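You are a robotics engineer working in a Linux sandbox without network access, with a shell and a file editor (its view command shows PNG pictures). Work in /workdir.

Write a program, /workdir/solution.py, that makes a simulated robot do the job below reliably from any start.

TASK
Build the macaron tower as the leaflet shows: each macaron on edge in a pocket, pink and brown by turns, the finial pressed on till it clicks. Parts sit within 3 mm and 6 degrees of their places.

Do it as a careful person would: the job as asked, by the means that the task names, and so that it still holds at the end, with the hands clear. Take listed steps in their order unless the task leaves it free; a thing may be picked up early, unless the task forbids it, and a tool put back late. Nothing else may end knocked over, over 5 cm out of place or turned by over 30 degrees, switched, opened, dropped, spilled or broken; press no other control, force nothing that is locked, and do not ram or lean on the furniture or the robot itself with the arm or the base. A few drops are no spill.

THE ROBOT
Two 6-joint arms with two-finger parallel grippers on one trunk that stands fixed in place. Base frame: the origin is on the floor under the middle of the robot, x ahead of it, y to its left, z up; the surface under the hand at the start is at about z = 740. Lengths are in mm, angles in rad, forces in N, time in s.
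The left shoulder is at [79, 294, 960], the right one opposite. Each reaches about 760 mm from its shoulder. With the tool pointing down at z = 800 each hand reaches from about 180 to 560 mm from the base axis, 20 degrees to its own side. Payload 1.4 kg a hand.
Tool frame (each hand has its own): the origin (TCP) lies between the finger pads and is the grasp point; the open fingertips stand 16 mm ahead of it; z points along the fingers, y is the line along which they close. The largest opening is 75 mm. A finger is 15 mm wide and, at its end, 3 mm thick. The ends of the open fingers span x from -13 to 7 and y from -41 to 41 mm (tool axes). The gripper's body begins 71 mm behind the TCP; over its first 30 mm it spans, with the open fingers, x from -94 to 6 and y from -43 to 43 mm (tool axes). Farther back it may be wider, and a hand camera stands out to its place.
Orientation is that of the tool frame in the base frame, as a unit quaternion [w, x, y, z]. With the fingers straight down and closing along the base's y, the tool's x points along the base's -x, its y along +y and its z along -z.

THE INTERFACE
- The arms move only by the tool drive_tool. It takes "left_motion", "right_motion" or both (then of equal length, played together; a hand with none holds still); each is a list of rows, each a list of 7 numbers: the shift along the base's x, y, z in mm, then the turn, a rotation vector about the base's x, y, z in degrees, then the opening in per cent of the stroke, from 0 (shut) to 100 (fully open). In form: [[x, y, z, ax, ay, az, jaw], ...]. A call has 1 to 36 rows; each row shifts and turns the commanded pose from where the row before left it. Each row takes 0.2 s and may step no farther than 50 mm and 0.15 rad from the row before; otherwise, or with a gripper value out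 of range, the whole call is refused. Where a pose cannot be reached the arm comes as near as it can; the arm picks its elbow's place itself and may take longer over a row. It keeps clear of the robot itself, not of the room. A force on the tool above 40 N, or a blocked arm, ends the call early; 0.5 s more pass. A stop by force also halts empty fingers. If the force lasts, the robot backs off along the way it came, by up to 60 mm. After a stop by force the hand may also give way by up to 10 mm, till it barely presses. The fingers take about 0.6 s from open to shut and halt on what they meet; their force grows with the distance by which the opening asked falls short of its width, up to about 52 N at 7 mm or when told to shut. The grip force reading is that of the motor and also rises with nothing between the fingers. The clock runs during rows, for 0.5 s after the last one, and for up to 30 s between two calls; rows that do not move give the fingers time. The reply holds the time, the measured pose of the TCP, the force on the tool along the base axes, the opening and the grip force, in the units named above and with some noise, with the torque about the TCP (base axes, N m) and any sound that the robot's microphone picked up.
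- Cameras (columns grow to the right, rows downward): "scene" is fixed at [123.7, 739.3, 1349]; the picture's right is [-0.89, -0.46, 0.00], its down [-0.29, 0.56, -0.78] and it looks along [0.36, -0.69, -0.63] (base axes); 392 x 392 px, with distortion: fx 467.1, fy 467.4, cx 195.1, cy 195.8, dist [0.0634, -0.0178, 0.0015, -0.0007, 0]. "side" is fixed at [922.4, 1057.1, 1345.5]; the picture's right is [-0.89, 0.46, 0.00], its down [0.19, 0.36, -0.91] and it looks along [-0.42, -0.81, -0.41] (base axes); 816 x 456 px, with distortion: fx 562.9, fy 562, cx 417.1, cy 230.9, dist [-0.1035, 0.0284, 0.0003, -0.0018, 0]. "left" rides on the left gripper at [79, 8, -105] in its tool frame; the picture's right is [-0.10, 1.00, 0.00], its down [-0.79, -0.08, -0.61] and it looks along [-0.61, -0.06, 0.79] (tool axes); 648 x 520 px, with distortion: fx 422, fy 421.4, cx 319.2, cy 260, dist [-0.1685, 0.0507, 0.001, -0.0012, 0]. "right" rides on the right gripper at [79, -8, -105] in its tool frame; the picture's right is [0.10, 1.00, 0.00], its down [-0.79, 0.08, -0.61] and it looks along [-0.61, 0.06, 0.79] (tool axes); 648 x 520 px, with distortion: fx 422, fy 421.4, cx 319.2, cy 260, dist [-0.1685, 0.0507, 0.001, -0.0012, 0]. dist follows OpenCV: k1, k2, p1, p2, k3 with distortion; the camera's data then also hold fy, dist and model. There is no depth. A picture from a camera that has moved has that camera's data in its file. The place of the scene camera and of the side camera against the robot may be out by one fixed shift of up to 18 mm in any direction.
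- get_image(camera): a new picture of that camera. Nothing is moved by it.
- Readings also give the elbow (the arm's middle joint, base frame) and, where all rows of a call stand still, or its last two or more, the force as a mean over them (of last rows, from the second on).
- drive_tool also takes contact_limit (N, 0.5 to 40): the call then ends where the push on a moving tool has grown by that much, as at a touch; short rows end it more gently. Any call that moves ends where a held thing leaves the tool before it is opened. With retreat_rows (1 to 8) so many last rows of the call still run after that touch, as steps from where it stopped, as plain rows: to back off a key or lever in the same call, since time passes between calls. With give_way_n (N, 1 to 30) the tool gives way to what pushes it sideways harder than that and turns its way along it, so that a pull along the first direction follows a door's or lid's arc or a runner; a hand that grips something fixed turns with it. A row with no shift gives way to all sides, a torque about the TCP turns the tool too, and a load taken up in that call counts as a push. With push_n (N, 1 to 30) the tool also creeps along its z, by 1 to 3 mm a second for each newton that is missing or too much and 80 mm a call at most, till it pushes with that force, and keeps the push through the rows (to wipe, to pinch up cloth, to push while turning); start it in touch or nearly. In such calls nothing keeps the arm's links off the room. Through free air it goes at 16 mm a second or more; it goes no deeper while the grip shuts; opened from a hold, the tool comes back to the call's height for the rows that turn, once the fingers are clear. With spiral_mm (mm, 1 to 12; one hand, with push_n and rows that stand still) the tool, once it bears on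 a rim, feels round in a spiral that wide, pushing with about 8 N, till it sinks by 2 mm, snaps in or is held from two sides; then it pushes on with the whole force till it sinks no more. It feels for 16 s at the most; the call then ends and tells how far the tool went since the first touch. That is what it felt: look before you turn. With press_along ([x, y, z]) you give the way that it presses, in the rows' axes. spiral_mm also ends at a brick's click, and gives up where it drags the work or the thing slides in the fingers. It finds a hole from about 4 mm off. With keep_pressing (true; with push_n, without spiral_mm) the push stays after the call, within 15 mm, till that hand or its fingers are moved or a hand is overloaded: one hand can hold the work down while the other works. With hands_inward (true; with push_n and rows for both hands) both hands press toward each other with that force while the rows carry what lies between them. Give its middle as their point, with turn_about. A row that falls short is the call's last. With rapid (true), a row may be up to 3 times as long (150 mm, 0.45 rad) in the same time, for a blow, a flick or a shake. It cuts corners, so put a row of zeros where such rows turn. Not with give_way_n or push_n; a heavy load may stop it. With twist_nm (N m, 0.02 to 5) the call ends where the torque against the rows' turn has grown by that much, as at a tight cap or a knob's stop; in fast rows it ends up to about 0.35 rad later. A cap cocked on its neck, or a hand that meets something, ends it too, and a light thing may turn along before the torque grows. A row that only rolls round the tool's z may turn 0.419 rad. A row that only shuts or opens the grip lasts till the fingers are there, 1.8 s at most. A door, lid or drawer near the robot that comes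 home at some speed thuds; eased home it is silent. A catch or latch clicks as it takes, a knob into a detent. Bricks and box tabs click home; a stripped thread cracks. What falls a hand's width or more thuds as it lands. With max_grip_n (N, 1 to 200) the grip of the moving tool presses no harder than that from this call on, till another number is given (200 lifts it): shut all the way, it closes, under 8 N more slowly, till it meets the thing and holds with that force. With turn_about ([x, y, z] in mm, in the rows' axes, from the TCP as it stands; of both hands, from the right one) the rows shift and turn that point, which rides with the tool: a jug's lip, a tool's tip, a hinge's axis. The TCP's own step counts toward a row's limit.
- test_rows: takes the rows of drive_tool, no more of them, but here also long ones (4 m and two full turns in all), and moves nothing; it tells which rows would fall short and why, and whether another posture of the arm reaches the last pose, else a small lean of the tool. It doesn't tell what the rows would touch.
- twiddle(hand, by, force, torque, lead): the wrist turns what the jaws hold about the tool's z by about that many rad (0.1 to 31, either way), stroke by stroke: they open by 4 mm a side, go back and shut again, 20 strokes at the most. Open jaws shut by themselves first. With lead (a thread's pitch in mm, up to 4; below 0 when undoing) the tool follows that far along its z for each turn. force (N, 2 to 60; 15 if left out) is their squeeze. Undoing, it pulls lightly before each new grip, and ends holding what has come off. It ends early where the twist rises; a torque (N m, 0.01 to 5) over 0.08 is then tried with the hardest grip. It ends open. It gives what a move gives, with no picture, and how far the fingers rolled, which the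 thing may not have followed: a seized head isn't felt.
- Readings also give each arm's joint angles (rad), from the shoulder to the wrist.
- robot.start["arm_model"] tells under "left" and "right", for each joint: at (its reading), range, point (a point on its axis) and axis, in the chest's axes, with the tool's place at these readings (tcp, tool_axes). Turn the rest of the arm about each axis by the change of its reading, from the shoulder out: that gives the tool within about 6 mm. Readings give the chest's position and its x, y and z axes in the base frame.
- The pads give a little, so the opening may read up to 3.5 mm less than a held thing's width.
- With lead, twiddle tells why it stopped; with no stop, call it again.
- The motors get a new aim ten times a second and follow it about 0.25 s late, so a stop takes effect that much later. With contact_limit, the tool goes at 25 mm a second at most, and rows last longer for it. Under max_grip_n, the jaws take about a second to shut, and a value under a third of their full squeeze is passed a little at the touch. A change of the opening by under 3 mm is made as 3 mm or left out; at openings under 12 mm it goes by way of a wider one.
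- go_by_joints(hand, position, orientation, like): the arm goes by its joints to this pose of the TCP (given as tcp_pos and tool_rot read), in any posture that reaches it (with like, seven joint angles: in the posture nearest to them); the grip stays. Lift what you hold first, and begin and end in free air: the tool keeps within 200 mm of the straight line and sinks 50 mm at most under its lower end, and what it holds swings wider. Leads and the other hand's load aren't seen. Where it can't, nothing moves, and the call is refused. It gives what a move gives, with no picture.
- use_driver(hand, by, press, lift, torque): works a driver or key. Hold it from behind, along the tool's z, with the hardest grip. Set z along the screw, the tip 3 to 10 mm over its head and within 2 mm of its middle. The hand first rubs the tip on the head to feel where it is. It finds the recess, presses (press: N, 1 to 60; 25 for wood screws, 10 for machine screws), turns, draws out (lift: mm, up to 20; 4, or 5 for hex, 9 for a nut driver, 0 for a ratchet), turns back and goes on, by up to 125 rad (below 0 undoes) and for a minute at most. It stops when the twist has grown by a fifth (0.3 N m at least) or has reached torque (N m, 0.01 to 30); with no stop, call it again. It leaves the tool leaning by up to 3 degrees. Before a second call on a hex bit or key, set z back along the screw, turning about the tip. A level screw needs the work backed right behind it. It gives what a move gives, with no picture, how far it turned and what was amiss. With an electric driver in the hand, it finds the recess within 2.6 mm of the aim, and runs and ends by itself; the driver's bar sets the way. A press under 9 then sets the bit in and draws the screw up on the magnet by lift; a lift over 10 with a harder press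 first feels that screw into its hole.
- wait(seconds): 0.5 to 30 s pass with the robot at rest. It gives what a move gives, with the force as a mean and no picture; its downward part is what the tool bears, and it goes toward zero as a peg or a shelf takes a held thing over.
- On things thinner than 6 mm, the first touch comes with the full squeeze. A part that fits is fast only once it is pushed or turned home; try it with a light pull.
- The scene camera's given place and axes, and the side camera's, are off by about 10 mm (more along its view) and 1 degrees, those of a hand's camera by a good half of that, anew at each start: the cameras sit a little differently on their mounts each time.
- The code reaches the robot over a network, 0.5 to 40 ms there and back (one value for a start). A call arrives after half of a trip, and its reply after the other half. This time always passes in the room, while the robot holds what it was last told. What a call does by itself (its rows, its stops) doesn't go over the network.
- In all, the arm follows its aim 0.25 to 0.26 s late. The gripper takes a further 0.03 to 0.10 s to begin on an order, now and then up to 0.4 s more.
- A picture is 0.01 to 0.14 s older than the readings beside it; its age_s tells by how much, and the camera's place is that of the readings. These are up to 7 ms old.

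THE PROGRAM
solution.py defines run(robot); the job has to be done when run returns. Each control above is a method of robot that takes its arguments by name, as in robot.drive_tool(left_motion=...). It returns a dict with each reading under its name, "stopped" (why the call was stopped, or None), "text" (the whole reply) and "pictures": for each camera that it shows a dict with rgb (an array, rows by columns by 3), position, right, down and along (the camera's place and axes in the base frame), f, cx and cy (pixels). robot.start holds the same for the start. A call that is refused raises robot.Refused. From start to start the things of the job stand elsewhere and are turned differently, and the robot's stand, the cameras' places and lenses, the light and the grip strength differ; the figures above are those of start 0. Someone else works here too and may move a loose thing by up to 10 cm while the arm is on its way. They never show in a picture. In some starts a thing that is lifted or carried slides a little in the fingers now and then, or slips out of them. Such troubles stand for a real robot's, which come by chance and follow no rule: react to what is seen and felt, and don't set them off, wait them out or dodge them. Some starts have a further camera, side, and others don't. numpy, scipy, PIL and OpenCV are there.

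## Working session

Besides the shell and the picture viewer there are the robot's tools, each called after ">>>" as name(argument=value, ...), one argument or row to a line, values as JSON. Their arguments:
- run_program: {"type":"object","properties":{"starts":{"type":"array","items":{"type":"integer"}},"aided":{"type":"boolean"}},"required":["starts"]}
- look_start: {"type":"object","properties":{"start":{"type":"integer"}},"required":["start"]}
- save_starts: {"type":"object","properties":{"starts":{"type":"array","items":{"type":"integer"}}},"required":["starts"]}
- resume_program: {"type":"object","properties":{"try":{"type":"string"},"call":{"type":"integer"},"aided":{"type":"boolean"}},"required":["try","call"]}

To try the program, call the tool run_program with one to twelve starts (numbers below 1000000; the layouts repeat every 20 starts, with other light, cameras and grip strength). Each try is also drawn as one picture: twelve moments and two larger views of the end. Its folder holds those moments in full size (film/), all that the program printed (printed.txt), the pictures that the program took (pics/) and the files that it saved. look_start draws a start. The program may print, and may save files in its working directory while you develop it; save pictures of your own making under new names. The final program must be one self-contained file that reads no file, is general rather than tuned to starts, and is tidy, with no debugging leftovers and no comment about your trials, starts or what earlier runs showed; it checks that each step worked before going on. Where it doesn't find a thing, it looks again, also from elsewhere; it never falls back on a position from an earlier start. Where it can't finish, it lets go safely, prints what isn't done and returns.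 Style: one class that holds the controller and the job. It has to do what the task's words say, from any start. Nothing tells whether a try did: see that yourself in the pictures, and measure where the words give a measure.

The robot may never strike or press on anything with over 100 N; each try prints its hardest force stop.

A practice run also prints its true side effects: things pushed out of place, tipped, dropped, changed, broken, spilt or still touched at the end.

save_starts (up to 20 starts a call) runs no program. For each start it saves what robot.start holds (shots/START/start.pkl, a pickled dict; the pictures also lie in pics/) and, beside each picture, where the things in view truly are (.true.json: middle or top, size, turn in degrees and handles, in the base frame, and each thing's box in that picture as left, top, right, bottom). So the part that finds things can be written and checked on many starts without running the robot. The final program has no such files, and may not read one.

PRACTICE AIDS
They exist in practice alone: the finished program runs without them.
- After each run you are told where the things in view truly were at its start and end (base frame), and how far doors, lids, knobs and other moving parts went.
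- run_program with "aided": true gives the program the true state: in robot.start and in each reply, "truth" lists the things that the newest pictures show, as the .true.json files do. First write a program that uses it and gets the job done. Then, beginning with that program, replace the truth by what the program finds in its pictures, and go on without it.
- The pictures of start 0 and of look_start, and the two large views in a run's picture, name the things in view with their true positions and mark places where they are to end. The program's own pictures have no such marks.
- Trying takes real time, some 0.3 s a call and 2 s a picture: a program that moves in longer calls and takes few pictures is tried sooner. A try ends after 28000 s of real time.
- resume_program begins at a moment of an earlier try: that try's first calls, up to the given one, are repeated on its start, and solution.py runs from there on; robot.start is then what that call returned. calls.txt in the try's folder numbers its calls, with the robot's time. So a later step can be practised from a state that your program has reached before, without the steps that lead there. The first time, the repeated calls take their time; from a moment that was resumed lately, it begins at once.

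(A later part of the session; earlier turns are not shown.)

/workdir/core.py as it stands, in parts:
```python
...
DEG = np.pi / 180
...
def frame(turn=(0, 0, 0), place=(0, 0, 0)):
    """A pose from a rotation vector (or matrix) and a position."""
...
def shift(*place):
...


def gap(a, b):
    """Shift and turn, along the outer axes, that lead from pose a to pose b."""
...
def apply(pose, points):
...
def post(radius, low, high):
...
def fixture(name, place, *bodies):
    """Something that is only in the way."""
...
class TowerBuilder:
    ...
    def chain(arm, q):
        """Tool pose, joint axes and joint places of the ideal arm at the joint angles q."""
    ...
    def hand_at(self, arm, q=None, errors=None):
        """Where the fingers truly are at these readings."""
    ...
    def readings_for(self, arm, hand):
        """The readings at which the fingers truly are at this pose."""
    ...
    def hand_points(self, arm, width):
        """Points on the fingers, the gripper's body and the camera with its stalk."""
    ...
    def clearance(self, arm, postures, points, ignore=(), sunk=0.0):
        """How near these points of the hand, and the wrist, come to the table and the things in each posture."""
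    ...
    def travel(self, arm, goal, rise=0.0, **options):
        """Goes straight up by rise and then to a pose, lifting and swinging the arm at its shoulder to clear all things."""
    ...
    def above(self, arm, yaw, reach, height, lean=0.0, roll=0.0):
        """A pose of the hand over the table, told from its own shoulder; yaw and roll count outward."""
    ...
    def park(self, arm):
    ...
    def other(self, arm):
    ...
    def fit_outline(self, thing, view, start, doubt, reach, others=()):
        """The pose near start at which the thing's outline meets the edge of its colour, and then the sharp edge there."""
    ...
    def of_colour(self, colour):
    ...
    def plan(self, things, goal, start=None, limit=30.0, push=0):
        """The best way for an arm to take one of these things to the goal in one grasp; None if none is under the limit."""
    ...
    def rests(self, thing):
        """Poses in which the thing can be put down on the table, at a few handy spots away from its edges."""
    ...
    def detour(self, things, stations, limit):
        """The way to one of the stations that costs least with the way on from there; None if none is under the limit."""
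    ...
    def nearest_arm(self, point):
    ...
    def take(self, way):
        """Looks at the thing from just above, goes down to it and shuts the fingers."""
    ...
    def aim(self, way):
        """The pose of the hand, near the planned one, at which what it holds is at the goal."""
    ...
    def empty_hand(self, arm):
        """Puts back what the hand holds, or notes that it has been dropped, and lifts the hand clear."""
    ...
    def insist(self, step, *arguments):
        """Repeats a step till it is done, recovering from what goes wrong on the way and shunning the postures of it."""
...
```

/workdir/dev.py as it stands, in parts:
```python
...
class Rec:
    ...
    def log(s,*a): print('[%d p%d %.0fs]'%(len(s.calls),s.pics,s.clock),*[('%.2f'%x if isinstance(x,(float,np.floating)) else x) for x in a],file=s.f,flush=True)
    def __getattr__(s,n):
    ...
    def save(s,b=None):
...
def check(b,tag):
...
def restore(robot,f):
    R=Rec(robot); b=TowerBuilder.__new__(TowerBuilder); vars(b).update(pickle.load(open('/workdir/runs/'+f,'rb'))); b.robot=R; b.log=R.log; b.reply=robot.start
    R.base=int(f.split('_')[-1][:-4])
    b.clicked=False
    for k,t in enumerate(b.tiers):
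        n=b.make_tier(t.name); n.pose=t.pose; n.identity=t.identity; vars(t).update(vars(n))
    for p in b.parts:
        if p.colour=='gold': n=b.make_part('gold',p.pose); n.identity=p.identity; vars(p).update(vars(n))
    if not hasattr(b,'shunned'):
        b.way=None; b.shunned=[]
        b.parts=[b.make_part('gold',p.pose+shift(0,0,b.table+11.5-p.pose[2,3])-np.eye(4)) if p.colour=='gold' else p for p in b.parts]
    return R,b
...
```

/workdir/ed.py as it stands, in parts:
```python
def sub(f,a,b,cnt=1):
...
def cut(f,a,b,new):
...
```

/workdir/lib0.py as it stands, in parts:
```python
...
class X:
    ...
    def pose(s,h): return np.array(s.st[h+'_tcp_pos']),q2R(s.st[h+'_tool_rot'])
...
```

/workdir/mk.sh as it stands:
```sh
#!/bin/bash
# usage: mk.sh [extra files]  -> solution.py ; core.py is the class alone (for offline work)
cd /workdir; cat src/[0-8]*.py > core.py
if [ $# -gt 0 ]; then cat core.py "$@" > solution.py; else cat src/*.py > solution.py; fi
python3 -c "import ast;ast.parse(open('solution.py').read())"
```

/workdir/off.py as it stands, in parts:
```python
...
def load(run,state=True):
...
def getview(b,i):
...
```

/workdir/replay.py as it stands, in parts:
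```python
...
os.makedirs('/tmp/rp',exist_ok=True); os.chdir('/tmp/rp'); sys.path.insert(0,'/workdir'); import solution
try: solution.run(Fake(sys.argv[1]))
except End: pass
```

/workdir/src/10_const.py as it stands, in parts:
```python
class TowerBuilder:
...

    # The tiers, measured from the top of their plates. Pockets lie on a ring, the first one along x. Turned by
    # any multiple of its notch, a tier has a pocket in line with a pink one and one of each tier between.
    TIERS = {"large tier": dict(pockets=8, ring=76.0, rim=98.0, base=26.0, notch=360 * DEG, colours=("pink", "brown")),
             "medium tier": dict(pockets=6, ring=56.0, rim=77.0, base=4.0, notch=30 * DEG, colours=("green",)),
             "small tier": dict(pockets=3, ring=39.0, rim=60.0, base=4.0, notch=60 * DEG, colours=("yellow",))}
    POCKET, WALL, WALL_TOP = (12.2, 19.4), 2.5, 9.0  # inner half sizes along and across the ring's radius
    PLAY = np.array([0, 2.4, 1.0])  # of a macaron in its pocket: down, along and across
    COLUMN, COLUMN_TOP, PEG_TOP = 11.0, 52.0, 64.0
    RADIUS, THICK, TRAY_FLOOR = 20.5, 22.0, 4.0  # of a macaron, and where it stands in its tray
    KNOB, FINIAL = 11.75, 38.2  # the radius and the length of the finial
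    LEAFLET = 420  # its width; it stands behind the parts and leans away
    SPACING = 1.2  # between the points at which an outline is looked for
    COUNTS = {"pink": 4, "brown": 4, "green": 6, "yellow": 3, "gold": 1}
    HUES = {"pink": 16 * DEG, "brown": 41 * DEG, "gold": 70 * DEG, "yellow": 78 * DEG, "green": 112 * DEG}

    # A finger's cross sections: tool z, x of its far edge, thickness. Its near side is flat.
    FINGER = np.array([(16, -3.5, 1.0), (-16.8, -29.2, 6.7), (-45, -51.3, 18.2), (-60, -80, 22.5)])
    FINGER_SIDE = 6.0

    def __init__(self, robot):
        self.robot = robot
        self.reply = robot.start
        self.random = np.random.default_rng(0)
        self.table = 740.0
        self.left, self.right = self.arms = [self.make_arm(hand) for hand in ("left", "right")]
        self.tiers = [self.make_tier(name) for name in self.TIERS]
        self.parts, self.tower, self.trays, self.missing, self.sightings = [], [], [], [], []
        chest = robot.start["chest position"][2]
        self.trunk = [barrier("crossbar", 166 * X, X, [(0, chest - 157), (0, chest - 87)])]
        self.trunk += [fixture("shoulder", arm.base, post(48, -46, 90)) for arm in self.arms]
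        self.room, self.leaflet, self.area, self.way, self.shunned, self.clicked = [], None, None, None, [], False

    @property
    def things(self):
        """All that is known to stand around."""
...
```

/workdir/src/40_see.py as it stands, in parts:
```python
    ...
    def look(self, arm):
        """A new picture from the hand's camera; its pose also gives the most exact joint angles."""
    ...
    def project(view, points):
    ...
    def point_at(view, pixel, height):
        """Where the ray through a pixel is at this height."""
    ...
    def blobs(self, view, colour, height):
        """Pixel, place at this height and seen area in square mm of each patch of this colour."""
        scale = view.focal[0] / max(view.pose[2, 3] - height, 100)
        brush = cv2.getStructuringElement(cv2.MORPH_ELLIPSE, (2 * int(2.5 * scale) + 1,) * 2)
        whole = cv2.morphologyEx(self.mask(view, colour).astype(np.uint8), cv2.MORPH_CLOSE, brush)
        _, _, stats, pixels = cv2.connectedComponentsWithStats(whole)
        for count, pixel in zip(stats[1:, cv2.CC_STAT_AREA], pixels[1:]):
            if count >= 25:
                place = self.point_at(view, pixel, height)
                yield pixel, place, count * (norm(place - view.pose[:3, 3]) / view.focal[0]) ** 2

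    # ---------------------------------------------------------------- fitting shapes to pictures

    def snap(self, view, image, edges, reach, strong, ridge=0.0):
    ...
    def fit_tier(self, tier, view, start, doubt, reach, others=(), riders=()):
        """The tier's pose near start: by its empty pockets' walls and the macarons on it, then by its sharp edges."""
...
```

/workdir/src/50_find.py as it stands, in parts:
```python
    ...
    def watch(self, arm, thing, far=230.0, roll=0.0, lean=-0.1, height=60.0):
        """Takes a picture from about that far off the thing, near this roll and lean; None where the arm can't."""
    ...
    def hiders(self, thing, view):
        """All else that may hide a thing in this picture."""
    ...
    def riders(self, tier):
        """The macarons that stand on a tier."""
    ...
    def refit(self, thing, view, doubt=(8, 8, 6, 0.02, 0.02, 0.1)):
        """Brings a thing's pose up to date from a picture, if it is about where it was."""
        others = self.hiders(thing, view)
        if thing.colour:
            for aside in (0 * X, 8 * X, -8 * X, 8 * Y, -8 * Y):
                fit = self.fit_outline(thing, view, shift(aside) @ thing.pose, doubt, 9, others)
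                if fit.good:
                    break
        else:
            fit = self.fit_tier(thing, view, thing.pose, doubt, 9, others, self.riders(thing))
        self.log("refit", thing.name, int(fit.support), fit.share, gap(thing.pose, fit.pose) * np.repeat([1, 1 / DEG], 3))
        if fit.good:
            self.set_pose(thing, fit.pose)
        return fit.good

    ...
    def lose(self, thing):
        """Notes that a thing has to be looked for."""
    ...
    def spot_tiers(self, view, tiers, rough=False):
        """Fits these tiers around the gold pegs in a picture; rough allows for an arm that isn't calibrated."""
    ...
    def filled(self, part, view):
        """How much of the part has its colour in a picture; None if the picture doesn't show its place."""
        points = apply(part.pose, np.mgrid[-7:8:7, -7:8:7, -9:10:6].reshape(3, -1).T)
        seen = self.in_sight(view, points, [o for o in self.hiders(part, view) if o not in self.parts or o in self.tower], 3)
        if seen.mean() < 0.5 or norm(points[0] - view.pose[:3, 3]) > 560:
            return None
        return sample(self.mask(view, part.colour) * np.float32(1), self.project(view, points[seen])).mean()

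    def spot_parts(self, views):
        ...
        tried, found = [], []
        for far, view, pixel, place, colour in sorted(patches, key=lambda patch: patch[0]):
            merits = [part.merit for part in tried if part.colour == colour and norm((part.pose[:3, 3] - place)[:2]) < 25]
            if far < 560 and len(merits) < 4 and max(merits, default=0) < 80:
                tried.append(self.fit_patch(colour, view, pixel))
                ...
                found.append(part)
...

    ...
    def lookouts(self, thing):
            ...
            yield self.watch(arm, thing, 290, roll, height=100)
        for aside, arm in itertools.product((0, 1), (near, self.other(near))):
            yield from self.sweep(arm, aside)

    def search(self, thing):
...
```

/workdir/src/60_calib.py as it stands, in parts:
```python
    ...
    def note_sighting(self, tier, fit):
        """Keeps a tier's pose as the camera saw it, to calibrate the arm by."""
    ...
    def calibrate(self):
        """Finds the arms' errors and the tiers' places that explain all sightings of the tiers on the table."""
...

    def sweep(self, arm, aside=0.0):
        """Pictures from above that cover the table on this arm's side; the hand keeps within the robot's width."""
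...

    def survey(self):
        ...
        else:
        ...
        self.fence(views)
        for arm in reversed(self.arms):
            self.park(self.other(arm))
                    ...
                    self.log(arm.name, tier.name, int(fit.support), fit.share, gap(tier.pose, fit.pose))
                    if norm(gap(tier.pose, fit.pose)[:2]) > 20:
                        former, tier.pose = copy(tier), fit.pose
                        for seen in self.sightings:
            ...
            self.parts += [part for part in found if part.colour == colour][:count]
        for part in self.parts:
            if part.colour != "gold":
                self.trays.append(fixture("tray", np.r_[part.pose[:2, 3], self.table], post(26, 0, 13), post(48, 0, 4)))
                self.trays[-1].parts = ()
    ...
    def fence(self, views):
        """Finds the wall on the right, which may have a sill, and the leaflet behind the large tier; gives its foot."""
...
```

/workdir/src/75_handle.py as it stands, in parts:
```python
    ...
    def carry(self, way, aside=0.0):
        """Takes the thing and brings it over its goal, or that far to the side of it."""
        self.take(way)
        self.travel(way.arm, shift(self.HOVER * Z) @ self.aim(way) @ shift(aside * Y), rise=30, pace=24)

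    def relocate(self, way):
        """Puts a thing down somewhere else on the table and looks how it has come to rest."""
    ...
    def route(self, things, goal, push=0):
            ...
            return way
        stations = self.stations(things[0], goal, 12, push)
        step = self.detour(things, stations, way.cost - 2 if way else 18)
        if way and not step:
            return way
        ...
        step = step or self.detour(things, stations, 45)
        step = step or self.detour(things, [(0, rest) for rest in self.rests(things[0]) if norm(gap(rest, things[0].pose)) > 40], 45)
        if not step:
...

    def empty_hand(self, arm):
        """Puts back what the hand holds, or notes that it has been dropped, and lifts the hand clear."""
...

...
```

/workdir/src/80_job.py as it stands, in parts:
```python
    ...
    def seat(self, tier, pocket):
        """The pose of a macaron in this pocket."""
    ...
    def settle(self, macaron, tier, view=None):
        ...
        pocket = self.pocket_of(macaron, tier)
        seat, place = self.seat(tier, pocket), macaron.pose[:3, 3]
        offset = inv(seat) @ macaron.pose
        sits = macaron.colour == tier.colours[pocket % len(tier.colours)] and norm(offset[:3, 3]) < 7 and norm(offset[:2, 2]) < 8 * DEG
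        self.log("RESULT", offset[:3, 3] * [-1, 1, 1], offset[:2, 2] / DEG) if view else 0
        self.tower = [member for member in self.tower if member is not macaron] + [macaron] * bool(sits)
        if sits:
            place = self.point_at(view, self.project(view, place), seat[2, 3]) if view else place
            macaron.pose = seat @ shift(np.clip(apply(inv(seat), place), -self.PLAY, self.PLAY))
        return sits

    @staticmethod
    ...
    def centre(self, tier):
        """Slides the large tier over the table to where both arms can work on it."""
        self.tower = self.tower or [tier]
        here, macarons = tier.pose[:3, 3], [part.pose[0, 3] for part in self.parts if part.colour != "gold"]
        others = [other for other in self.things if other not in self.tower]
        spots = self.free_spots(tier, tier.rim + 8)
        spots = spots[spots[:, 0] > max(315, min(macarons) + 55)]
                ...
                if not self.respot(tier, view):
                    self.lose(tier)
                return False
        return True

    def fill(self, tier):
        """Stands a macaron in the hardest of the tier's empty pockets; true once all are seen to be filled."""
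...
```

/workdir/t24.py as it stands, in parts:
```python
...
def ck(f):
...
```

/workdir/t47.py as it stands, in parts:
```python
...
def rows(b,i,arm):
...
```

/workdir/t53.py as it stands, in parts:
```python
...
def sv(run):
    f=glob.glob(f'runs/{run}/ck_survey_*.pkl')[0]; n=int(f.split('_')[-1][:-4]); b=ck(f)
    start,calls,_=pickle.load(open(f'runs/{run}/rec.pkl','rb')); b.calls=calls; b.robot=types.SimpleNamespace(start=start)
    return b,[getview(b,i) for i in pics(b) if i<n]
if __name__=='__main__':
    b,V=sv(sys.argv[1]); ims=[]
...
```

```bash
cd /workdir && cat > t62.py <<'E'
from off import *
import glob
for f in sorted(glob.glob('runs/0[23]*/rec.pkl')):
    try: s,c,_=pickle.load(open(f,'rb'))
    except Exception as e: continue
    for i,(n,k,r) in enumerate(c):
        if 'left the tool' in r['text']:
            h='left' if 'left_motion' in k else 'right'
            p=[x[2] for x in c[:i] if h+'_tcp_pos' in x[2]][-1]
            print(f.split('/')[1],i+1,np.round(p[h+'_tcp_pos']),np.round(np.array(r[h+'_tcp_pos'])-p[h+'_tcp_pos']),r.get('heard'),r['stopped'][:22],len(k[h+'_motion']))
E
python3 t62.py
```

```text
022_start6 238 [564. 220. 787.] [-42. -62.  60.] None stopped in row 5 (left 15
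022_start6 521 [ 694. -328.  779.] [ 1.  0. -4.] thud stopped in row 2 (righ 2
022_start6 532 [ 702. -278.  766.] [-26.  25.  41.] None stopped in row 5 (righ 28
022_start8 466 [ 703. -244.  776.] [2. 2. 0.] None stopped in row 2 (righ 2
024_start1 291 [620. 152. 790.] [-147. -133.  114.] None stopped in row 9 (left 17
024_start15 508 [ 494. -188.  748.] [ 2. 13. 40.] None stopped in row 7 (righ 30
030_start28 192 [290. 268. 774.] [ 63. -45.  90.] thud stopped in row 7 (left 18
030_start36 471 [ 390. -144.  780.] [  6.  47. 146.] None stopped in row 5 (left 18
030_start36 484 [ 384. -144.  782.] [ -3. 288. 214.] thud, thud, thud stopped in row 23 (lef 29
031_start43 155 [342. 350. 776.] [ 22. -38.  76.] thud, thud stopped in row 8 (left 34
031_start45 70 [244. 153. 779.] [  63. -105.   95.] None stopped in row 12 (lef 29
031_start53 154 [307. 134. 782.] [ 25. -54.  94.] None stopped in row 7 (righ 26
```

```bash
cd /workdir
ls shots | head -3; python3 - <<'E'
import json,glob
f=sorted(glob.glob('/workdir/shots/0/**/*.true.json',recursive=True));print(f)
d=json.load(open(f[0])); print(type(d),len(d)); print(json.dumps(d)[:900])
E
grep -l truth runs/*/solution.py | head; cat ed.py
```

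```text
0
1
10
['/workdir/shots/0/pics/000_left.true.json', '/workdir/shots/0/pics/000_right.true.json', '/workdir/shots/0/pics/000_scene.true.json', '/workdir/shots/0/pics/000_side.true.json']
<class 'dict'> 2
{"time_s": 0.0, "things": [{"name": "large tier", "centre": [477.0, 40.0, 785.0], "size": [196.0, 196.0, 90.0], "yaw": -105.0, "tilt": 0, "foot_top_z": [740.0, 830.0], "box": [38, 161, 253, 332]}, {"name": "pink macaron", "centre": [314.0, 231.0, 765.0], "size": [41.0, 41.0, 22.0], "yaw": -102.0, "tilt": 90, "foot_top_z": [744.0, 785.0], "box": [304, 20, 366, 59]}, {"name": "brown macaron", "centre": [369.0, 219.0, 765.0], "size": [41.0, 41.0, 22.0], "yaw": -102.0, "tilt": 90, "foot_top_z": [744.0, 785.0], "box": [299, 99, 356, 139]}, {"name": "pink macaron", "centre": [328.0, 295.0, 765.0], "size": [41.0, 41.0, 22.0], "yaw": -102.0, "tilt": 90, "foot_top_z": [744.0, 785.0], "box": [397, 29, 461, 70]}, {"name": "brown macaron", "centre": [383.0, 283.0, 765.0], "size": [41.0, 41.0, 22.0], "yaw": -102.0, "tilt": 90, "foot_top_z": [744.0, 785.0], "box": [385, 106, 443, 146]}, {"name": "pink
runs/004_start14/solution.py
runs/005_start11/solution.py
runs/005_start18/solution.py
runs/005_start5/solution.py
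def sub(f,a,b,cnt=1):
    s=open(f).read(); assert a in s,(f,a); open(f,'w').write(s.replace(a,b) if cnt==0 else s.replace(a,b,cnt))
def cut(f,a,b,new):
    s=open(f).read(); i=s.index(a); j=s.index(b,i) if b else len(s); open(f,'w').write(s[:i]+new+s[j:])
```

```bash
cd /workdir && cp -r src old/src_ctx9 && cat > /tmp/p1.py <<'E'
from ed import *
sub('src/40_see.py','''            if count >= 25:
                place = self.point_at(view, pixel, height)
                yield pixel, place, count * (norm(place - view.pose[:3, 3]) / view.focal[0]) ** 2
''','''            place = self.point_at(view, pixel, height)
            far = norm(place - view.pose[:3, 3])
            if count >= 20 and far < self.SIGHT:
                yield pixel, place, count * (far / view.focal[0]) ** 2
''')
sub('src/10_const.py','''    SPACING = 1.2  # between the points at which an outline is looked for
''','''    SPACING, SIGHT = 1.2, 600  # between the points at which an outline is looked for; how far off things can be told
''')
sub('src/50_find.py','''        others = self.hiders(thing, view)
        if thing.colour:
            for aside in (0 * X, 8 * X, -8 * X, 8 * Y, -8 * Y):
                fit = self.fit_outline(thing, view, shift(aside) @ thing.pose, doubt, 9, others)
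                if fit.good:
                    break
        else:
            fit = self.fit_tier(thing, view, thing.pose, doubt, 9, others, self.riders(thing))
''','''        others, fits = self.hiders(thing, view), []
        for aside in (0 * X, X, -X, Y, -Y):
            if thing.colour:
                fits.append(self.fit_outline(thing, view, shift(8 * aside) @ thing.pose, doubt, 9, others))
            else:
                fits.append(self.fit_tier(thing, view, thing.pose @ frame(self.ROCK * aside), doubt, 9, others, self.riders(thing)))
            if fits[-1].good and (fits[-1].share > 0.9 or thing not in self.tower[1:]):
                break
        fit = max(fits, key=lambda fit: (fit.good, fit.support * fit.share))
''')
sub('src/10_const.py','''    COLUMN, COLUMN_TOP, PEG_TOP = 11.0, 52.0, 64.0
''','''    COLUMN, COLUMN_TOP, PEG_TOP = 11.0, 52.0, 64.0
    ROCK = 3.5 * DEG  # how far a tier tilts on its peg under an uneven load
''')
sub('src/50_find.py','''norm(points[0] - view.pose[:3, 3]) > 560:''','''norm(points[0] - view.pose[:3, 3]) > self.SIGHT:''')
sub('src/50_find.py','''        for far, view, pixel, place, colour in sorted(patches, key=lambda patch: patch[0]):''','''        for far, view, pixel, place, colour in sorted(patches, key=lambda patch: patch[0]):''')
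sub('src/50_find.py','''if far < 560 and len(merits) < 4''','''if len(merits) < 4''')
sub('src/50_find.py','''        for aside, arm in itertools.product((0, 1), (near, self.other(near))):
            yield from self.sweep(arm, aside)
''','''        yield from itertools.chain(self.sweep(near), self.sweep(self.other(near)), self.comb())
''')
cut('src/60_calib.py','    def sweep(self','        for arm in reversed(self.arms):','''    def sweep(self, arm):
        """Pictures from above that cover the table on this arm's side; the hand keeps within the robot's width."""
        self.park(self.other(arm))
        points = self.hand_points(arm, arm.width)
        for yaw, reach, lean, roll in ((-0.1, 175, -0.05, 0), (-0.15, 270, 0, 1.3), (-0.1, 380, 0.1, 0.55),
                                       (-0.6, 370, 0.15, 0), (-0.75, 220, -0.12, 0), (-0.2, 230, 0, -1.7)):
            hand = self.above(arm, yaw, reach, 240, lean, roll)
            if self.clearance(arm, [self.readings_for(arm, hand)], points)[0] > 25:
                self.travel(arm, hand, jaw=0)
                yield self.look(arm)

    def comb(self):
        """Closer pictures of the table around the large tier."""
        for aside, ahead in itertools.product((-330, -110, 110, 330), (190, -30)):
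            spot = np.r_[self.tiers[0].pose[:2, 3] + (ahead, aside), self.table]
            yield from filter(None, [self.watch(self.nearest_arm(spot), fixture("spot", spot), 300, height=110)])

    def find_tiers(self):
        """Finds the tiers and the room's bounds, and roughly calibrates the arms; gives the pictures it took."""
        views, self.sightings = [], []
        for pictures in (itertools.chain(self.sweep(self.left), self.sweep(self.right)), self.comb()):
            for view in pictures:
                views.append(view)
                for tier, fit in self.spot_tiers(view, self.tiers, rough=True):
                    tier.pose = fit.pose
                    self.note_sighting(tier, fit)
            if self.tiers[0].pose is None:
                break
            self.log("cal", self.calibrate())
            self.fence(views)
            if all(tier.pose is not None for tier in self.tiers):
                return views
        raise RuntimeError("not all tiers were found")

    def survey(self):
        """Finds all things, and calibrates both arms on the tiers."""
        closer, self.parts, self.trays = [], [], []
        views = self.find_tiers()
''')
sub('src/60_calib.py','''                    if norm(gap(tier.pose, fit.pose)[:2]) > 20:
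''','''                    if norm(gap(tier.pose, fit.pose)[:2]) > 130:
                        continue
                    if norm(gap(tier.pose, fit.pose)[:2]) > 20:
''')
cut('src/80_job.py','        seat, place = self.seat(tier, pocket)','        return sits','''        seat, place = self.seat(tier, pocket), macaron.pose[:3, 3]
        self.log("RESULT", (inv(seat) @ macaron.pose)[:3, 3] * [-1, 1, 1], (inv(seat) @ macaron.pose)[:2, 2] / DEG) if view else 0
        if view and -12 < place[2] - seat[2, 3] < 6:
            place = self.point_at(view, self.project(view, place), seat[2, 3])
        offset, upright = apply(inv(seat), place), abs(seat[:3, 2] @ macaron.pose[:3, 2]) > np.cos(11 * DEG)
        sits = macaron.colour == tier.colours[pocket % len(tier.colours)] and upright and norm(offset) < 7
        self.tower = [member for member in self.tower if member is not macaron] + [macaron] * bool(sits)
        if sits:
            macaron.pose = seat @ shift(np.clip(offset, -self.PLAY, self.PLAY))
''')
sub('src/80_job.py','''        self.tower = self.tower or [tier]
        here, macarons''','''        self.tower = self.tower or [tier]
        if self.home is not None and norm(tier.pose[:3, 3] - self.home) < 25:
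            return True
        here, macarons''')
sub('src/80_job.py','''                    self.lose(tier)
                return False
        return True
''','''                    self.lose(tier)
                return False
        self.home = here.copy()
        return True
''')
sub('src/80_job.py','''        for part in self.parts:
            if part.colour in tier.colours and part not in self.tower:
''','''        if tier is self.tiers[0] and not self.centre(tier):
            return False
        for part in self.parts:
            if part.colour in tier.colours and part not in self.tower:
''')
sub('src/10_const.py','''        self.room, self.leaflet, self.area, self.way, self.shunned, self.clicked = [], None, None, None, [], False
''','''        self.room, self.leaflet, self.area, self.home = [], None, None, None
        self.way, self.shunned, self.clicked = None, [], False
''')
sub('src/75_handle.py','''        stations = self.stations(things[0], goal, 12, push)
''','''        stations = self.stations(things[0], goal, 12, push)
        stations = stations if stations or way else self.stations(things[0], goal, 30, push)
''')
cut('src/75_handle.py','        step = step or self.detour(things, [(0, rest)','    def empty_hand','''        if step:
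            return self.relocate(step)
        step = self.detour(things, [(0, rest) for rest in self.rests(things[0]) if norm(gap(rest, things[0].pose)) > 40], 45)
        if step:
            self.relocate(step)
        else:
            self.lose(things[0])
        raise RuntimeError(f"no hand can bring a {things[0].name} to its place")

''')
sub('src/75_handle.py','''        """Takes the thing and brings it over its goal, or that far to the side of it."""''','''        """Takes the thing, lifts it out from among its neighbours and brings it over its goal, or that far to the side of it."""''')
sub('src/75_handle.py','rise=30, pace=24','rise=2 * self.RADIUS + 18, pace=24')
sub('dev.py',"    b.clicked=False\n","    b.clicked=False; b.home=getattr(b,'home',None)\n")
E
PYTHONPATH=/workdir python3 /tmp/p1.py && ./go.sh && time python3 replay.py 031_start51 && tail -5 /tmp/rp/log.txt | cut -c1-200
```

```text
replay ends at 509 of 537
[500 p112 938s] refit finial 75 0.94 [-2.59 -6.7   2.53  0.77  0.75 -0.28]
[506 p112 952s] TROUBLE the left hand is too far off its work
[506 p112 952s] WAY left finial [372.52 143.44 761.82] 3.45 23.50 [0.47 0.62 1.91 0.47 1.57 0.08] [0.85 0.6  1.12 1.28 1.57 0.1 ] False False
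[508 p113 954s] refit finial 2 0.14 [-7.67 -0.23 -0.08 -0.    0.    0.01]
[508 p113 954s] TROUBLE the finial isn't where it was
real	2m32.334s
user	2m32.850s
sys	0m0.632s
```

```bash
cd /workdir && cat > e9.py <<'E'
class Dropper(Rec):
    cut=None
    def drive_tool(s,**k):
        if s.cut is not None:
            key=[a for a in k if a.endswith('_motion')][0]; rows=k[key]
            k[key]=rows[:s.cut]+[r[:6]+[s.open] for r in rows[s.cut:s.cut+3]]; s.cut=None
        return Rec.__getattr__(s,'drive_tool')(**k)
def run(robot):
    R=Dropper(robot); b=TowerBuilder(R); b.log=R.log
    try:
        b.insist(b.survey); b.insist(b.centre,b.tiers[0]); check(b,'centre')
        rng=np.random.default_rng(int(abs(robot.start['left_tcp_pos'][0])*10)); L=b.tiers[0]
        def truth():
            r=R.get_image(camera='scene'); t=r.get('truth',[]); t=t['things'] if isinstance(t,dict) else t
            return [(x['name'],np.array(x['centre']),x['tilt'],x['yaw']) for x in t if 'macaron' in x['name']]
        for n,colour in enumerate(['pink','green','brown','green','pink','green','brown','pink']):
            try:
                P=b.of_colour(colour); way=None
                for part in [P[i] for i in rng.permutation(len(P))]:
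                    for k in rng.permutation(8)[:3]:
                        way=way or b.plan([part],b.seat(L,k),limit=6)
                if not way: continue
                arm,part=way.arm,way.thing
                for a in b.arms: b.park(a)
                before=truth()
                b.take(way); p0=b.hand_at(arm)[:3,3]
                R.cut=cut=int(rng.integers(3,13)); R.open=(arm.width+8)/75*100
                b.travel(arm,shift(b.HOVER*Z)@b.aim(way),rise=59,pace=24)
                p1=b.hand_at(arm)[:3,3]; arm.held=None; arm.jaw=R.open*.75; b.parts.remove(part)
                R.wait(seconds=4); n0=len(R.calls); check(b,'drop'); b.look(arm)
                for a in b.arms: b.park(a)
                after=truth()
                gone=[x for x in before if not any(x[0]==y[0] and norm(x[1]-y[1])<3 and abs(x[2]-y[2])<6 for y in after)]
                new=[y for y in after if not any(x[0]==y[0] and norm(x[1]-y[1])<3 and abs(x[2]-y[2])<6 for x in before)]
                b.log('DROP',n0,colour,cut,p0.round(),(p1-p0).round(),len(before),len(after),'GONE',[(x[0][:2],x[1]) for x in gone],'NEW',[(x[0][:2],x[1],x[2]) for x in new])
                for x in gone:
                    b.parts=[p for p in b.parts if norm((p.pose[:3,3]-x[1])[:2])>25]
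                for y in new: b.trays.append(fixture('mess',y[1],post(26,-26,26))); b.trays[-1].parts=()
                spot=fixture('spot',new[0][1] if new else p0)
                if spot.pose[2,3]>700:
                    near=b.nearest_arm(spot.pose[:3,3])
                    for roll in (0,1.3,-1.3): b.watch(near,spot,260,roll,height=100)
            except RuntimeError as e:
                b.log('TROUBLE',e); b.missing.clear()
                for a in b.arms: b.empty_hand(a)
        print('END')
    except Exception: b.log(traceback.format_exc()); print('EXC')
    finally: R.save(b)
E
./mk.sh dev.py e9.py && sed -i 's/^try: solution.run/try: solution.run/' replay.py && timeout 100 python3 replay.py 031_start51; tail -3 /tmp/rp/log.txt | cut -c1-200
```

```text
replay ends at 61 of 537
[56 p23 151s] took large tier [-0.56 -0.7  -0.02  0.23  0.19  0.43] 21.40 53.10
[60 p24 156s] spot large tier 115 0.99 [327.44  -5.59 770.4 ]
[60 p24 156s] refit large tier 112 0.99 [ 0.    0.   -0.   -0.02 -0.   -0.  ]
```

>>> run_program(
  starts=[0,2,4,6,10,12],
  aided=true,
)

```text
start 0: the program ran to its end; ended at 539 s after 222 calls; force stops 0; side effects: none; picture: runs/032_start0/film.png
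truly, at the start (base frame, mm): large tier middle [477.0, 40.0, 785.0], turned -105.0 degrees; pink macaron middle [314.0, 231.0, 765.0], turned -102.0 degrees; brown macaron middle [369.0, 219.0, 765.0], turned -102.0 degrees; pink macaron middle [328.0, 295.0, 765.0], turned -102.0 degrees; brown macaron middle [383.0, 283.0, 765.0], turned -102.0 degrees; pink macaron middle [342.0, 360.0, 765.0], turned -102.0 degrees; brown macaron middle [397.0, 348.0, 765.0], turned -102.0 degrees; pink macaron middle [356.0, 424.0, 765.0], turned -102.0 degrees; brown macaron middle [410.0, 413.0, 765.0], turned -102.0 degrees; medium tier middle [599.0, 363.0, 774.0], turned 167.0 degrees; green macaron middle [356.0, -264.0, 765.0], turned -91.0 degrees; green macaron middle [358.0, -198.0, 765.0], turned -91.0 degrees; green macaron middle [360.0, -132.0, 765.0], turned -91.0 degrees; green macaron middle [300.0, -263.0, 765.0], turned -91.0 degrees; green macaron middle [302.0, -197.0, 765.0], turned -91.0 degrees; green macaron middle [304.0, -131.0, 765.0], turned -91.0 degrees
truly, at the end (base frame, mm): large tier middle [383.0, 30.0, 785.0], turned -104.0 degrees; pink macaron middle [314.0, 231.0, 765.0], turned -102.0 degrees; brown macaron middle [362.0, 220.0, 762.0], turned -109.0 degrees; pink macaron middle [299.0, 303.0, 757.0], turned -94.0 degrees; brown macaron middle [424.0, 237.0, 751.0], turned 93.0 degrees; pink macaron middle [521.0, 443.0, 761.0], turned 62.0 degrees; brown macaron middle [396.0, 346.0, 765.0], turned -103.0 degrees; pink macaron middle [456.0, 281.0, 751.0], turned -179.0 degrees; brown macaron middle [418.0, 308.0, 757.0], turned -89.0 degrees; medium tier middle [599.0, 363.0, 774.0], turned 167.0 degrees; green macaron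 middle [335.0, -260.0, 761.0], turned -91.0 degrees; green macaron middle [358.0, -198.0, 765.0], turned -91.0 degrees; green macaron middle [360.0, -132.0, 765.0], turned -91.0 degrees; green macaron middle [294.0, -263.0, 763.0], turned -94.0 degrees; green macaron middle [295.0, -197.0, 763.0], turned -102.0 degrees; green macaron middle [332.0, -78.0, 751.0], turned 8.0 degrees
END

start 2: the program ran to its end; ended at 472 s after 199 calls; force stops 0; side effects: mac large6 on the floor; picture: runs/032_start2/film.png
truly, at the start (base frame, mm): large tier middle [547.0, 40.0, 785.0], turned -98.0 degrees; pink macaron middle [362.0, 237.0, 765.0], turned -90.0 degrees; brown macaron middle [418.0, 236.0, 765.0], turned -90.0 degrees; pink macaron middle [363.0, 303.0, 765.0], turned -90.0 degrees; brown macaron middle [419.0, 302.0, 765.0], turned -90.0 degrees; pink macaron middle [363.0, 369.0, 765.0], turned -90.0 degrees; brown macaron middle [419.0, 368.0, 765.0], turned -90.0 degrees; pink macaron middle [364.0, 435.0, 765.0], turned -90.0 degrees; brown macaron middle [420.0, 434.0, 765.0], turned -90.0 degrees; medium tier middle [614.0, 313.0, 774.0], turned 69.0 degrees; green macaron middle [453.0, -275.0, 765.0], turned -84.0 degrees; green macaron middle [446.0, -209.0, 765.0], turned -84.0 degrees; green macaron middle [439.0, -143.0, 765.0], turned -84.0 degrees; green macaron middle [398.0, -281.0, 765.0], turned -84.0 degrees; green macaron middle [390.0, -215.0, 765.0], turned -84.0 degrees; green macaron middle [383.0, -150.0, 765.0], turned -84.0 degrees
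truly, at the end (base frame, mm): large tier middle [422.0, 23.0, 785.0], turned -94.0 degrees; pink macaron middle [362.0, 237.0, 765.0], turned -91.0 degrees; brown macaron middle [417.0, 238.0, 765.0], turned -91.0 degrees; pink macaron middle [356.0, 303.0, 763.0], turned -87.0 degrees; brown macaron middle [474.0, 243.0, 751.0], turned 83.0 degrees; pink macaron middle [386.0, 313.0, 764.0], turned -88.0 degrees; brown macaron middle [419.0, 368.0, 765.0], turned -91.0 degrees; pink macaron middle [-513.0, 387.0, 11.0], turned -2.0 degrees; brown macaron middle [420.0, 434.0, 765.0], turned -91.0 degrees; medium tier middle [614.0, 313.0, 774.0], turned 69.0 degrees; green macaron middle [458.0, -276.0, 766.0], turned -86.0 degrees; green macaron middle [480.0, -243.0, 761.0], turned -147.0 degrees; green macaron middle [399.0, -100.0, 753.0], turned -136.0 degrees; green macaron middle [428.0, -267.0, 765.0], turned -82.0 degrees; green macaron middle [391.0, -215.0, 765.0], turned -84.0 degrees; green macaron middle [383.0, -150.0, 765.0], turned -84.0 degrees
END

start 4: the program ran to its end; ended at 530 s after 223 calls; force stops 0; side effects: none; picture: runs/032_start4/film.png
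truly, at the start (base frame, mm): large tier middle [574.0, -47.0, 785.0], turned 95.0 degrees; pink macaron middle [344.0, 102.0, 765.0], turned -93.0 degrees; brown macaron middle [400.0, 99.0, 765.0], turned -93.0 degrees; pink macaron middle [347.0, 168.0, 765.0], turned -93.0 degrees; brown macaron middle [403.0, 165.0, 765.0], turned -93.0 degrees; pink macaron middle [350.0, 234.0, 765.0], turned -93.0 degrees; brown macaron middle [406.0, 231.0, 765.0], turned -93.0 degrees; pink macaron middle [354.0, 300.0, 765.0], turned -93.0 degrees; brown macaron middle [410.0, 297.0, 765.0], turned -93.0 degrees; medium tier middle [613.0, 217.0, 774.0], turned 176.0 degrees; green macaron middle [424.0, -395.0, 765.0], turned -92.0 degrees; green macaron middle [426.0, -329.0, 765.0], turned -92.0 degrees; green macaron middle [428.0, -263.0, 765.0], turned -92.0 degrees; green macaron middle [368.0, -393.0, 765.0], turned -92.0 degrees; green macaron middle [370.0, -327.0, 765.0], turned -92.0 degrees; green macaron middle [372.0, -261.0, 765.0], turned -92.0 degrees
truly, at the end (base frame, mm): large tier middle [416.0, -67.0, 785.0], turned 95.0 degrees; pink macaron middle [542.0, 156.0, 761.0], turned 27.0 degrees; brown macaron middle [379.0, 121.0, 762.0], turned 174.0 degrees; pink macaron middle [340.0, 169.0, 763.0], turned -90.0 degrees; brown macaron middle [441.0, 175.0, 753.0], turned -140.0 degrees; pink macaron middle [382.0, 188.0, 762.0], turned -75.0 degrees; brown macaron middle [454.0, 132.0, 751.0], turned -71.0 degrees; pink macaron middle [354.0, 300.0, 765.0], turned -93.0 degrees; brown macaron middle [410.0, 297.0, 765.0], turned -93.0 degrees; medium tier middle [613.0, 217.0, 774.0], turned 176.0 degrees; green macaron middle [439.0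, -299.0, 766.0], turned 164.0 degrees; green macaron middle [427.0, -331.0, 765.0], turned -92.0 degrees; green macaron middle [554.0, -200.0, 751.0], turned -59.0 degrees; green macaron middle [334.0, -391.0, 755.0], turned -95.0 degrees; green macaron middle [370.0, -327.0, 765.0], turned -92.0 degrees; green macaron middle [372.0, -261.0, 765.0], turned -92.0 degrees
END

start 6: the program ran to its end; ended at 537 s after 221 calls; force stops 0; side effects: none; picture: runs/032_start6/film.png
truly, at the start (base frame, mm): large tier middle [566.0, -49.0, 785.0], turned -87.0 degrees; pink macaron middle [355.0, 124.0, 765.0], turned -89.0 degrees; brown macaron middle [411.0, 125.0, 765.0], turned -89.0 degrees; pink macaron middle [354.0, 190.0, 765.0], turned -89.0 degrees; brown macaron middle [410.0, 191.0, 765.0], turned -89.0 degrees; pink macaron middle [353.0, 256.0, 765.0], turned -89.0 degrees; brown macaron middle [409.0, 257.0, 765.0], turned -89.0 degrees; pink macaron middle [351.0, 322.0, 765.0], turned -89.0 degrees; brown macaron middle [407.0, 323.0, 765.0], turned -89.0 degrees; medium tier middle [565.0, 217.0, 774.0], turned 102.0 degrees; green macaron middle [448.0, -379.0, 765.0], turned -79.0 degrees; green macaron middle [435.0, -314.0, 765.0], turned -79.0 degrees; green macaron middle [423.0, -249.0, 765.0], turned -79.0 degrees; green macaron middle [393.0, -390.0, 765.0], turned -79.0 degrees; green macaron middle [380.0, -325.0, 765.0], turned -79.0 degrees; green macaron middle [368.0, -260.0, 765.0], turned -79.0 degrees
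truly, at the end (base frame, mm): large tier middle [422.0, -38.0, 785.0], turned -90.0 degrees; pink macaron middle [354.0, 126.0, 765.0], turned -90.0 degrees; brown macaron middle [411.0, 124.0, 765.0], turned -93.0 degrees; pink macaron middle [533.0, 58.0, 751.0], turned -167.0 degrees; brown macaron middle [386.0, 153.0, 762.0], turned 58.0 degrees; pink macaron middle [353.0, 256.0, 765.0], turned -89.0 degrees; brown macaron middle [409.0, 257.0, 765.0], turned -89.0 degrees; pink macaron middle [321.0, 321.0, 757.0], turned -89.0 degrees; brown macaron middle [484.0, 291.0, 751.0], turned -87.0 degrees; medium tier middle [565.0, 217.0, 774.0], turned 102.0 degrees; green macaron middle [408.0, -331.0, 765.0], turned 102.0 degrees; green macaron middle [435.0, -314.0, 765.0], turned -79.0 degrees; green macaron middle [401.0, -254.0, 761.0], turned -79.0 degrees; green macaron middle [393.0, -389.0, 765.0], turned -79.0 degrees; green macaron middle [380.0, -325.0, 765.0], turned -79.0 degrees; green macaron middle [498.0, -168.0, 751.0], turned -81.0 degrees
END

start 10: the program ran to its end; ended at 550 s after 224 calls; force stops 0; side effects: none; picture: runs/032_start10/film.png
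truly, at the start (base frame, mm): large tier middle [474.0, -101.0, 785.0], turned 17.0 degrees; pink macaron middle [327.0, 89.0, 765.0], turned -88.0 degrees; brown macaron middle [383.0, 91.0, 765.0], turned -88.0 degrees; pink macaron middle [324.0, 155.0, 765.0], turned -88.0 degrees; brown macaron middle [380.0, 157.0, 765.0], turned -88.0 degrees; pink macaron middle [322.0, 221.0, 765.0], turned -88.0 degrees; brown macaron middle [378.0, 223.0, 765.0], turned -88.0 degrees; pink macaron middle [319.0, 287.0, 765.0], turned -88.0 degrees; brown macaron middle [375.0, 289.0, 765.0], turned -88.0 degrees; medium tier middle [548.0, 190.0, 774.0], turned 27.0 degrees; green macaron middle [353.0, -440.0, 765.0], turned -100.0 degrees; green macaron middle [365.0, -375.0, 765.0], turned -100.0 degrees; green macaron middle [377.0, -310.0, 765.0], turned -100.0 degrees; green macaron middle [298.0, -430.0, 765.0], turned -100.0 degrees; green macaron middle [310.0, -365.0, 765.0], turned -100.0 degrees; green macaron middle [322.0, -300.0, 765.0], turned -100.0 degrees
truly, at the end (base frame, mm): large tier middle [369.0, -80.0, 785.0], turned 17.0 degrees; pink macaron middle [328.0, -55.0, 781.0], turned 158.0 degrees; brown macaron middle [391.0, 92.0, 763.0], turned -86.0 degrees; pink macaron middle [361.0, 77.0, 764.0], turned -144.0 degrees; brown macaron middle [358.0, 171.0, 762.0], turned -85.0 degrees; pink macaron middle [294.0, 134.0, 756.0], turned -131.0 degrees; brown macaron middle [416.0, 191.0, 753.0], turned -49.0 degrees; pink macaron middle [313.0, 287.0, 762.0], turned -85.0 degrees; brown macaron middle [354.0, 286.0, 762.0], turned -89.0 degrees; medium tier middle [548.0, 190.0, 774.0], turned 27.0 degrees; green macaron middle [353.0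, -440.0, 765.0], turned -100.0 degrees; green macaron middle [365.0, -376.0, 765.0], turned -105.0 degrees; green macaron middle [418.0, -257.0, 751.0], turned -134.0 degrees; green macaron middle [298.0, -430.0, 765.0], turned -100.0 degrees; green macaron middle [345.0, -337.0, 762.0], turned -109.0 degrees; green macaron middle [315.0, -298.0, 762.0], turned -100.0 degrees
END

start 12: the program ran to its end; ended at 474 s after 195 calls; force stops 0; side effects: none; picture: runs/032_start12/film.png
truly, at the start (base frame, mm): large tier middle [394.0, 86.0, 785.0], turned -172.0 degrees; pink macaron middle [211.0, 279.0, 765.0], turned -85.0 degrees; brown macaron middle [267.0, 284.0, 765.0], turned -85.0 degrees; pink macaron middle [206.0, 345.0, 765.0], turned -85.0 degrees; brown macaron middle [261.0, 350.0, 765.0], turned -85.0 degrees; pink macaron middle [200.0, 411.0, 765.0], turned -85.0 degrees; brown macaron middle [256.0, 416.0, 765.0], turned -85.0 degrees; pink macaron middle [194.0, 477.0, 765.0], turned -85.0 degrees; brown macaron middle [250.0, 481.0, 765.0], turned -85.0 degrees; medium tier middle [432.0, 385.0, 774.0], turned -33.0 degrees; green macaron middle [270.0, -223.0, 765.0], turned -92.0 degrees; green macaron middle [273.0, -157.0, 765.0], turned -92.0 degrees; green macaron middle [276.0, -91.0, 765.0], turned -92.0 degrees; green macaron middle [214.0, -221.0, 765.0], turned -92.0 degrees; green macaron middle [217.0, -155.0, 765.0], turned -92.0 degrees; green macaron middle [220.0, -89.0, 765.0], turned -92.0 degrees
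truly, at the end (base frame, mm): large tier middle [339.0, 67.0, 785.0], turned -160.0 degrees; pink macaron middle [314.0, 208.0, 761.0], turned 55.0 degrees; brown macaron middle [268.0, 284.0, 765.0], turned -85.0 degrees; pink macaron middle [207.0, 345.0, 765.0], turned -85.0 degrees; brown macaron middle [256.0, 350.0, 762.0], turned -84.0 degrees; pink macaron middle [-47.0, 194.0, 57.0], turned -58.0 degrees; brown macaron middle [344.0, 440.0, 751.0], turned -69.0 degrees; pink macaron middle [195.0, 477.0, 765.0], turned -85.0 degrees; brown macaron middle [322.0, 484.0, 751.0], turned -104.0 degrees; medium tier middle [433.0, 385.0, 774.0], turned -33.0 degrees; green macaron middle [452.0, -208.0, 751.0], turned 124.0 degrees; green macaron middle [273.0, -159.0, 765.0], turned -91.0 degrees; green macaron middle [275.0, -91.0, 765.0], turned -89.0 degrees; green macaron middle [214.0, -221.0, 765.0], turned -92.0 degrees; green macaron middle [267.0, -126.0, 765.0], turned -178.0 degrees; green macaron middle [187.0, -86.0, 756.0], turned -95.0 degrees
END
```

```bash
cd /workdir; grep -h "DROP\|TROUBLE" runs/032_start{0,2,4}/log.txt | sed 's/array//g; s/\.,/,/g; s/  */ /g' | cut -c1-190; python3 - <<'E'
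import pickle
s,c,_=pickle.load(open('/workdir/runs/032_start0/rec.pkl','rb'))
for x in c[70:100]:
    if x[0]=='get_image': t=x[2].get('truth'); print(x[1],type(t),len(t) if t else None)
E
```

```text
[75 p28 179s] DROP 72 pink 11 [329. 371. 778.] [ 103. -124. 75.] 14 14 GONE [('pi', ([342, 360, 765.]))] NEW [('pi', ([424, 278, 761.]), 90)]
[96 p35 229s] DROP 93 green 6 [ 305. -191. 778.] [-11. 15. 77.] 14 14 GONE [('gr', ([ 302, -197, 765.]))] NEW [('gr', ([ 295, -196, 763.]), 134)]
[116 p42 278s] DROP 113 brown 8 [379. 301. 773.] [ 19. -56. 80.] 14 14 GONE [('br', ([369, 219, 765.])), ('br', ([383, 283, 765.])), ('pi', ([424, 278, 761.]))] NEW [('br', ([362, 220, 762.]
[136 p49 326s] DROP 133 green 4 [ 360. -257. 778.] [ 22. 30. 100.] 14 14 GONE [('gr', ([ 357, -264, 765.])), ('gr', ([ 301, -263, 765.]))] NEW [('gr', ([ 335, -260, 761.]), 150), ('gr', ([ 2
[156 p56 374s] DROP 153 pink 10 [347. 437. 777.] [ 63. -131. 61.] 14 14 GONE [('pi', ([356, 424, 765.]))] NEW [('pi', ([456, 280, 751.]), 0)]
[176 p63 425s] DROP 173 green 9 [ 300. -125. 776.] [36. 49. 56.] 14 14 GONE [('gr', ([ 304, -131, 765.]))] NEW [('gr', ([332, -78, 751.]), 0)]
[196 p70 476s] DROP 193 brown 10 [401. 428. 775.] [ 4. -175. 83.] 14 14 GONE [('br', ([416, 266, 754.])), ('br', ([410, 414, 765.]))] NEW [('br', ([424, 237, 751.]), 180), ('br', ([418, 308,
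[216 p77 523s] DROP 213 pink 3 [322. 304. 778.] [ 7. -10. 85.] 14 14 GONE [('pi', ([328, 295, 765.]))] NEW [('pi', ([299, 303, 757.]), 149)]
[74 p28 174s] DROP 71 pink 3 [356. 312. 775.] [ 35. -24. 63.] 14 14 GONE [('pi', ([363, 303, 765.]))] NEW [('pi', ([363, 300, 765.]), 90)]
[94 p35 222s] DROP 91 green 8 [ 443. -205. 776.] [-12. 83. 116.] 14 14 GONE [('gr', ([ 446, -209, 765.]))] NEW [('gr', ([ 480, -243, 761.]), 143)]
[104 p40 250s] TROUBLE the brown macaron isn't where it was
[118 p44 281s] DROP 115 green 5 [ 394. -278. 775.] [28. 42. 64.] 14 14 GONE [('gr', ([ 454, -275, 765.])), ('gr', ([ 398, -281, 765.]))] NEW [('gr', ([ 458, -276, 766.]), 73), ('gr', ([ 428,
[139 p51 331s] DROP 136 pink 4 [353. 450. 776.] [ 6. -59. 61.] 14 14 GONE [('pi', ([364, 435, 765.]))] NEW [('pi', ([-513, 387, 11.]), 0)]
[152 p55 360s] DROP 149 green 12 [ 435. -141. 777.] [-22. 41. 62.] 14 14 GONE [('gr', ([ 439, -143, 765.]))] NEW [('gr', ([ 399, -100, 753.]), 172)]
[172 p62 408s] DROP 169 brown 7 [411. 316. 773.] [ 18. -71. 87.] 14 14 GONE [('br', ([419, 302, 765.]))] NEW [('br', ([474, 243, 751.]), 0)]
[193 p69 456s] DROP 190 pink 10 [356. 380. 776.] [ 44. -104. 109.] 14 14 GONE [('pi', ([363, 300, 765.])), ('pi', ([363, 369, 765.]))] NEW [('pi', ([356, 303, 763.]), 141), ('pi', ([386, 313
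[75 p28 182s] DROP 72 pink 7 [341. 101. 776.] [ 78. -117. 119.] 14 14 GONE [('pi', ([344, 102, 765.]))] NEW [('pi', ([483, 141, 761.]), 90)]
[95 p35 229s] DROP 92 green 10 [ 424. -395. 775.] [ 37. 152. 119.] 14 14 GONE [('gr', ([ 424, -395, 765.]))] NEW [('gr', ([ 439, -299, 766.]), 77)]
[115 p42 275s] DROP 112 brown 6 [400. 98. 776.] [ -5. -17. 62.] 14 14 GONE [('br', ([400, 99, 765.]))] NEW [('br', ([379, 121, 762.]), 145)]
[135 p49 324s] DROP 132 green 3 [ 368. -393. 776.] [12. 18. 92.] 14 14 GONE [('gr', ([ 368, -393, 765.]))] NEW [('gr', ([ 334, -391, 755.]), 158)]
[156 p56 371s] DROP 153 pink 3 [355. 303. 776.] [ 19. -19. 63.] 14 14 GONE [] NEW []
[177 p63 419s] DROP 174 green 9 [ 427. -258. 775.] [-15. 94. 115.] 14 14 GONE [('gr', ([ 428, -261, 765.]))] NEW [('gr', ([ 554, -200, 751.]), 0)]
[197 p70 465s] DROP 194 brown 10 [409. 233. 777.] [ -1. -159. 92.] 14 14 GONE [('pi', ([483, 141, 761.])), ('br', ([407, 231, 765.]))] NEW [('pi', ([542, 156, 761.]), 90), ('br', ([453, 133,
[217 p77 513s] DROP 214 pink 8 [351. 235. 777.] [ 38. -118. 67.] 14 14 GONE [('pi', ([347, 168, 765.])), ('br', ([402, 166, 765.])), ('pi', ([351, 234, 765.]))] NEW [('pi', ([340, 169, 763.]
{'camera': 'left'} <class 'list'> 16
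{'camera': 'scene'} <class 'list'> 16
{'camera': 'left'} <class 'list'> 16
{'camera': 'left'} <class 'list'> 16
{'camera': 'left'} <class 'list'> 16
{'camera': 'scene'} <class 'list'> 16
{'camera': 'right'} <class 'list'> 16
{'camera': 'right'} <class 'list'> 16
{'camera': 'scene'} <class 'list'> 16
{'camera': 'right'} <class 'list'> 16
{'camera': 'right'} <class 'list'> 16
```

```bash
cd /workdir && cat > t63.py <<'E'
from t53 import *
def drops(run):
    start,calls,_=pickle.load(open(f'runs/{run}/rec.pkl','rb'))
    ns=sorted(int(f.split('_')[-1][:-4]) for f in glob.glob(f'runs/{run}/ck_drop_*.pkl'))
    for n in ns:
        b=ck(f'runs/{run}/ck_drop_{n}.pkl'); b.calls=calls; b.robot=types.SimpleNamespace(start=start); b.log=lambda *a:0
        idx=[];scenes=0
        for i in range(n,len(calls)):
            if calls[i][0]=='get_image':
                if calls[i][1]['camera']=='scene':
                    scenes+=1
                    if scenes==2: break
                else: idx.append(i)
        yield n,b,idx
if __name__=='__main__':
    ims=[]
    for run in sys.argv[1:]:
        for n,b,idx in drops(run):
            if len(idx)>1:
                im=getview(b,idx[1]).rgb[20:320,130:520,::-1].copy(); cv2.putText(im,run[9:]+':'+str(n),(3,14),0,.5,(0,255,255),1); ims.append(im)
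    while len(ims)%4: ims.append(ims[0]*0)
    cv2.imwrite('v/a.jpg',np.vstack([np.hstack(ims[k:k+4]) for k in range(0,len(ims),4)]))
E
python3 t63.py 032_start4 032_start10
```

```text
(no output)
```

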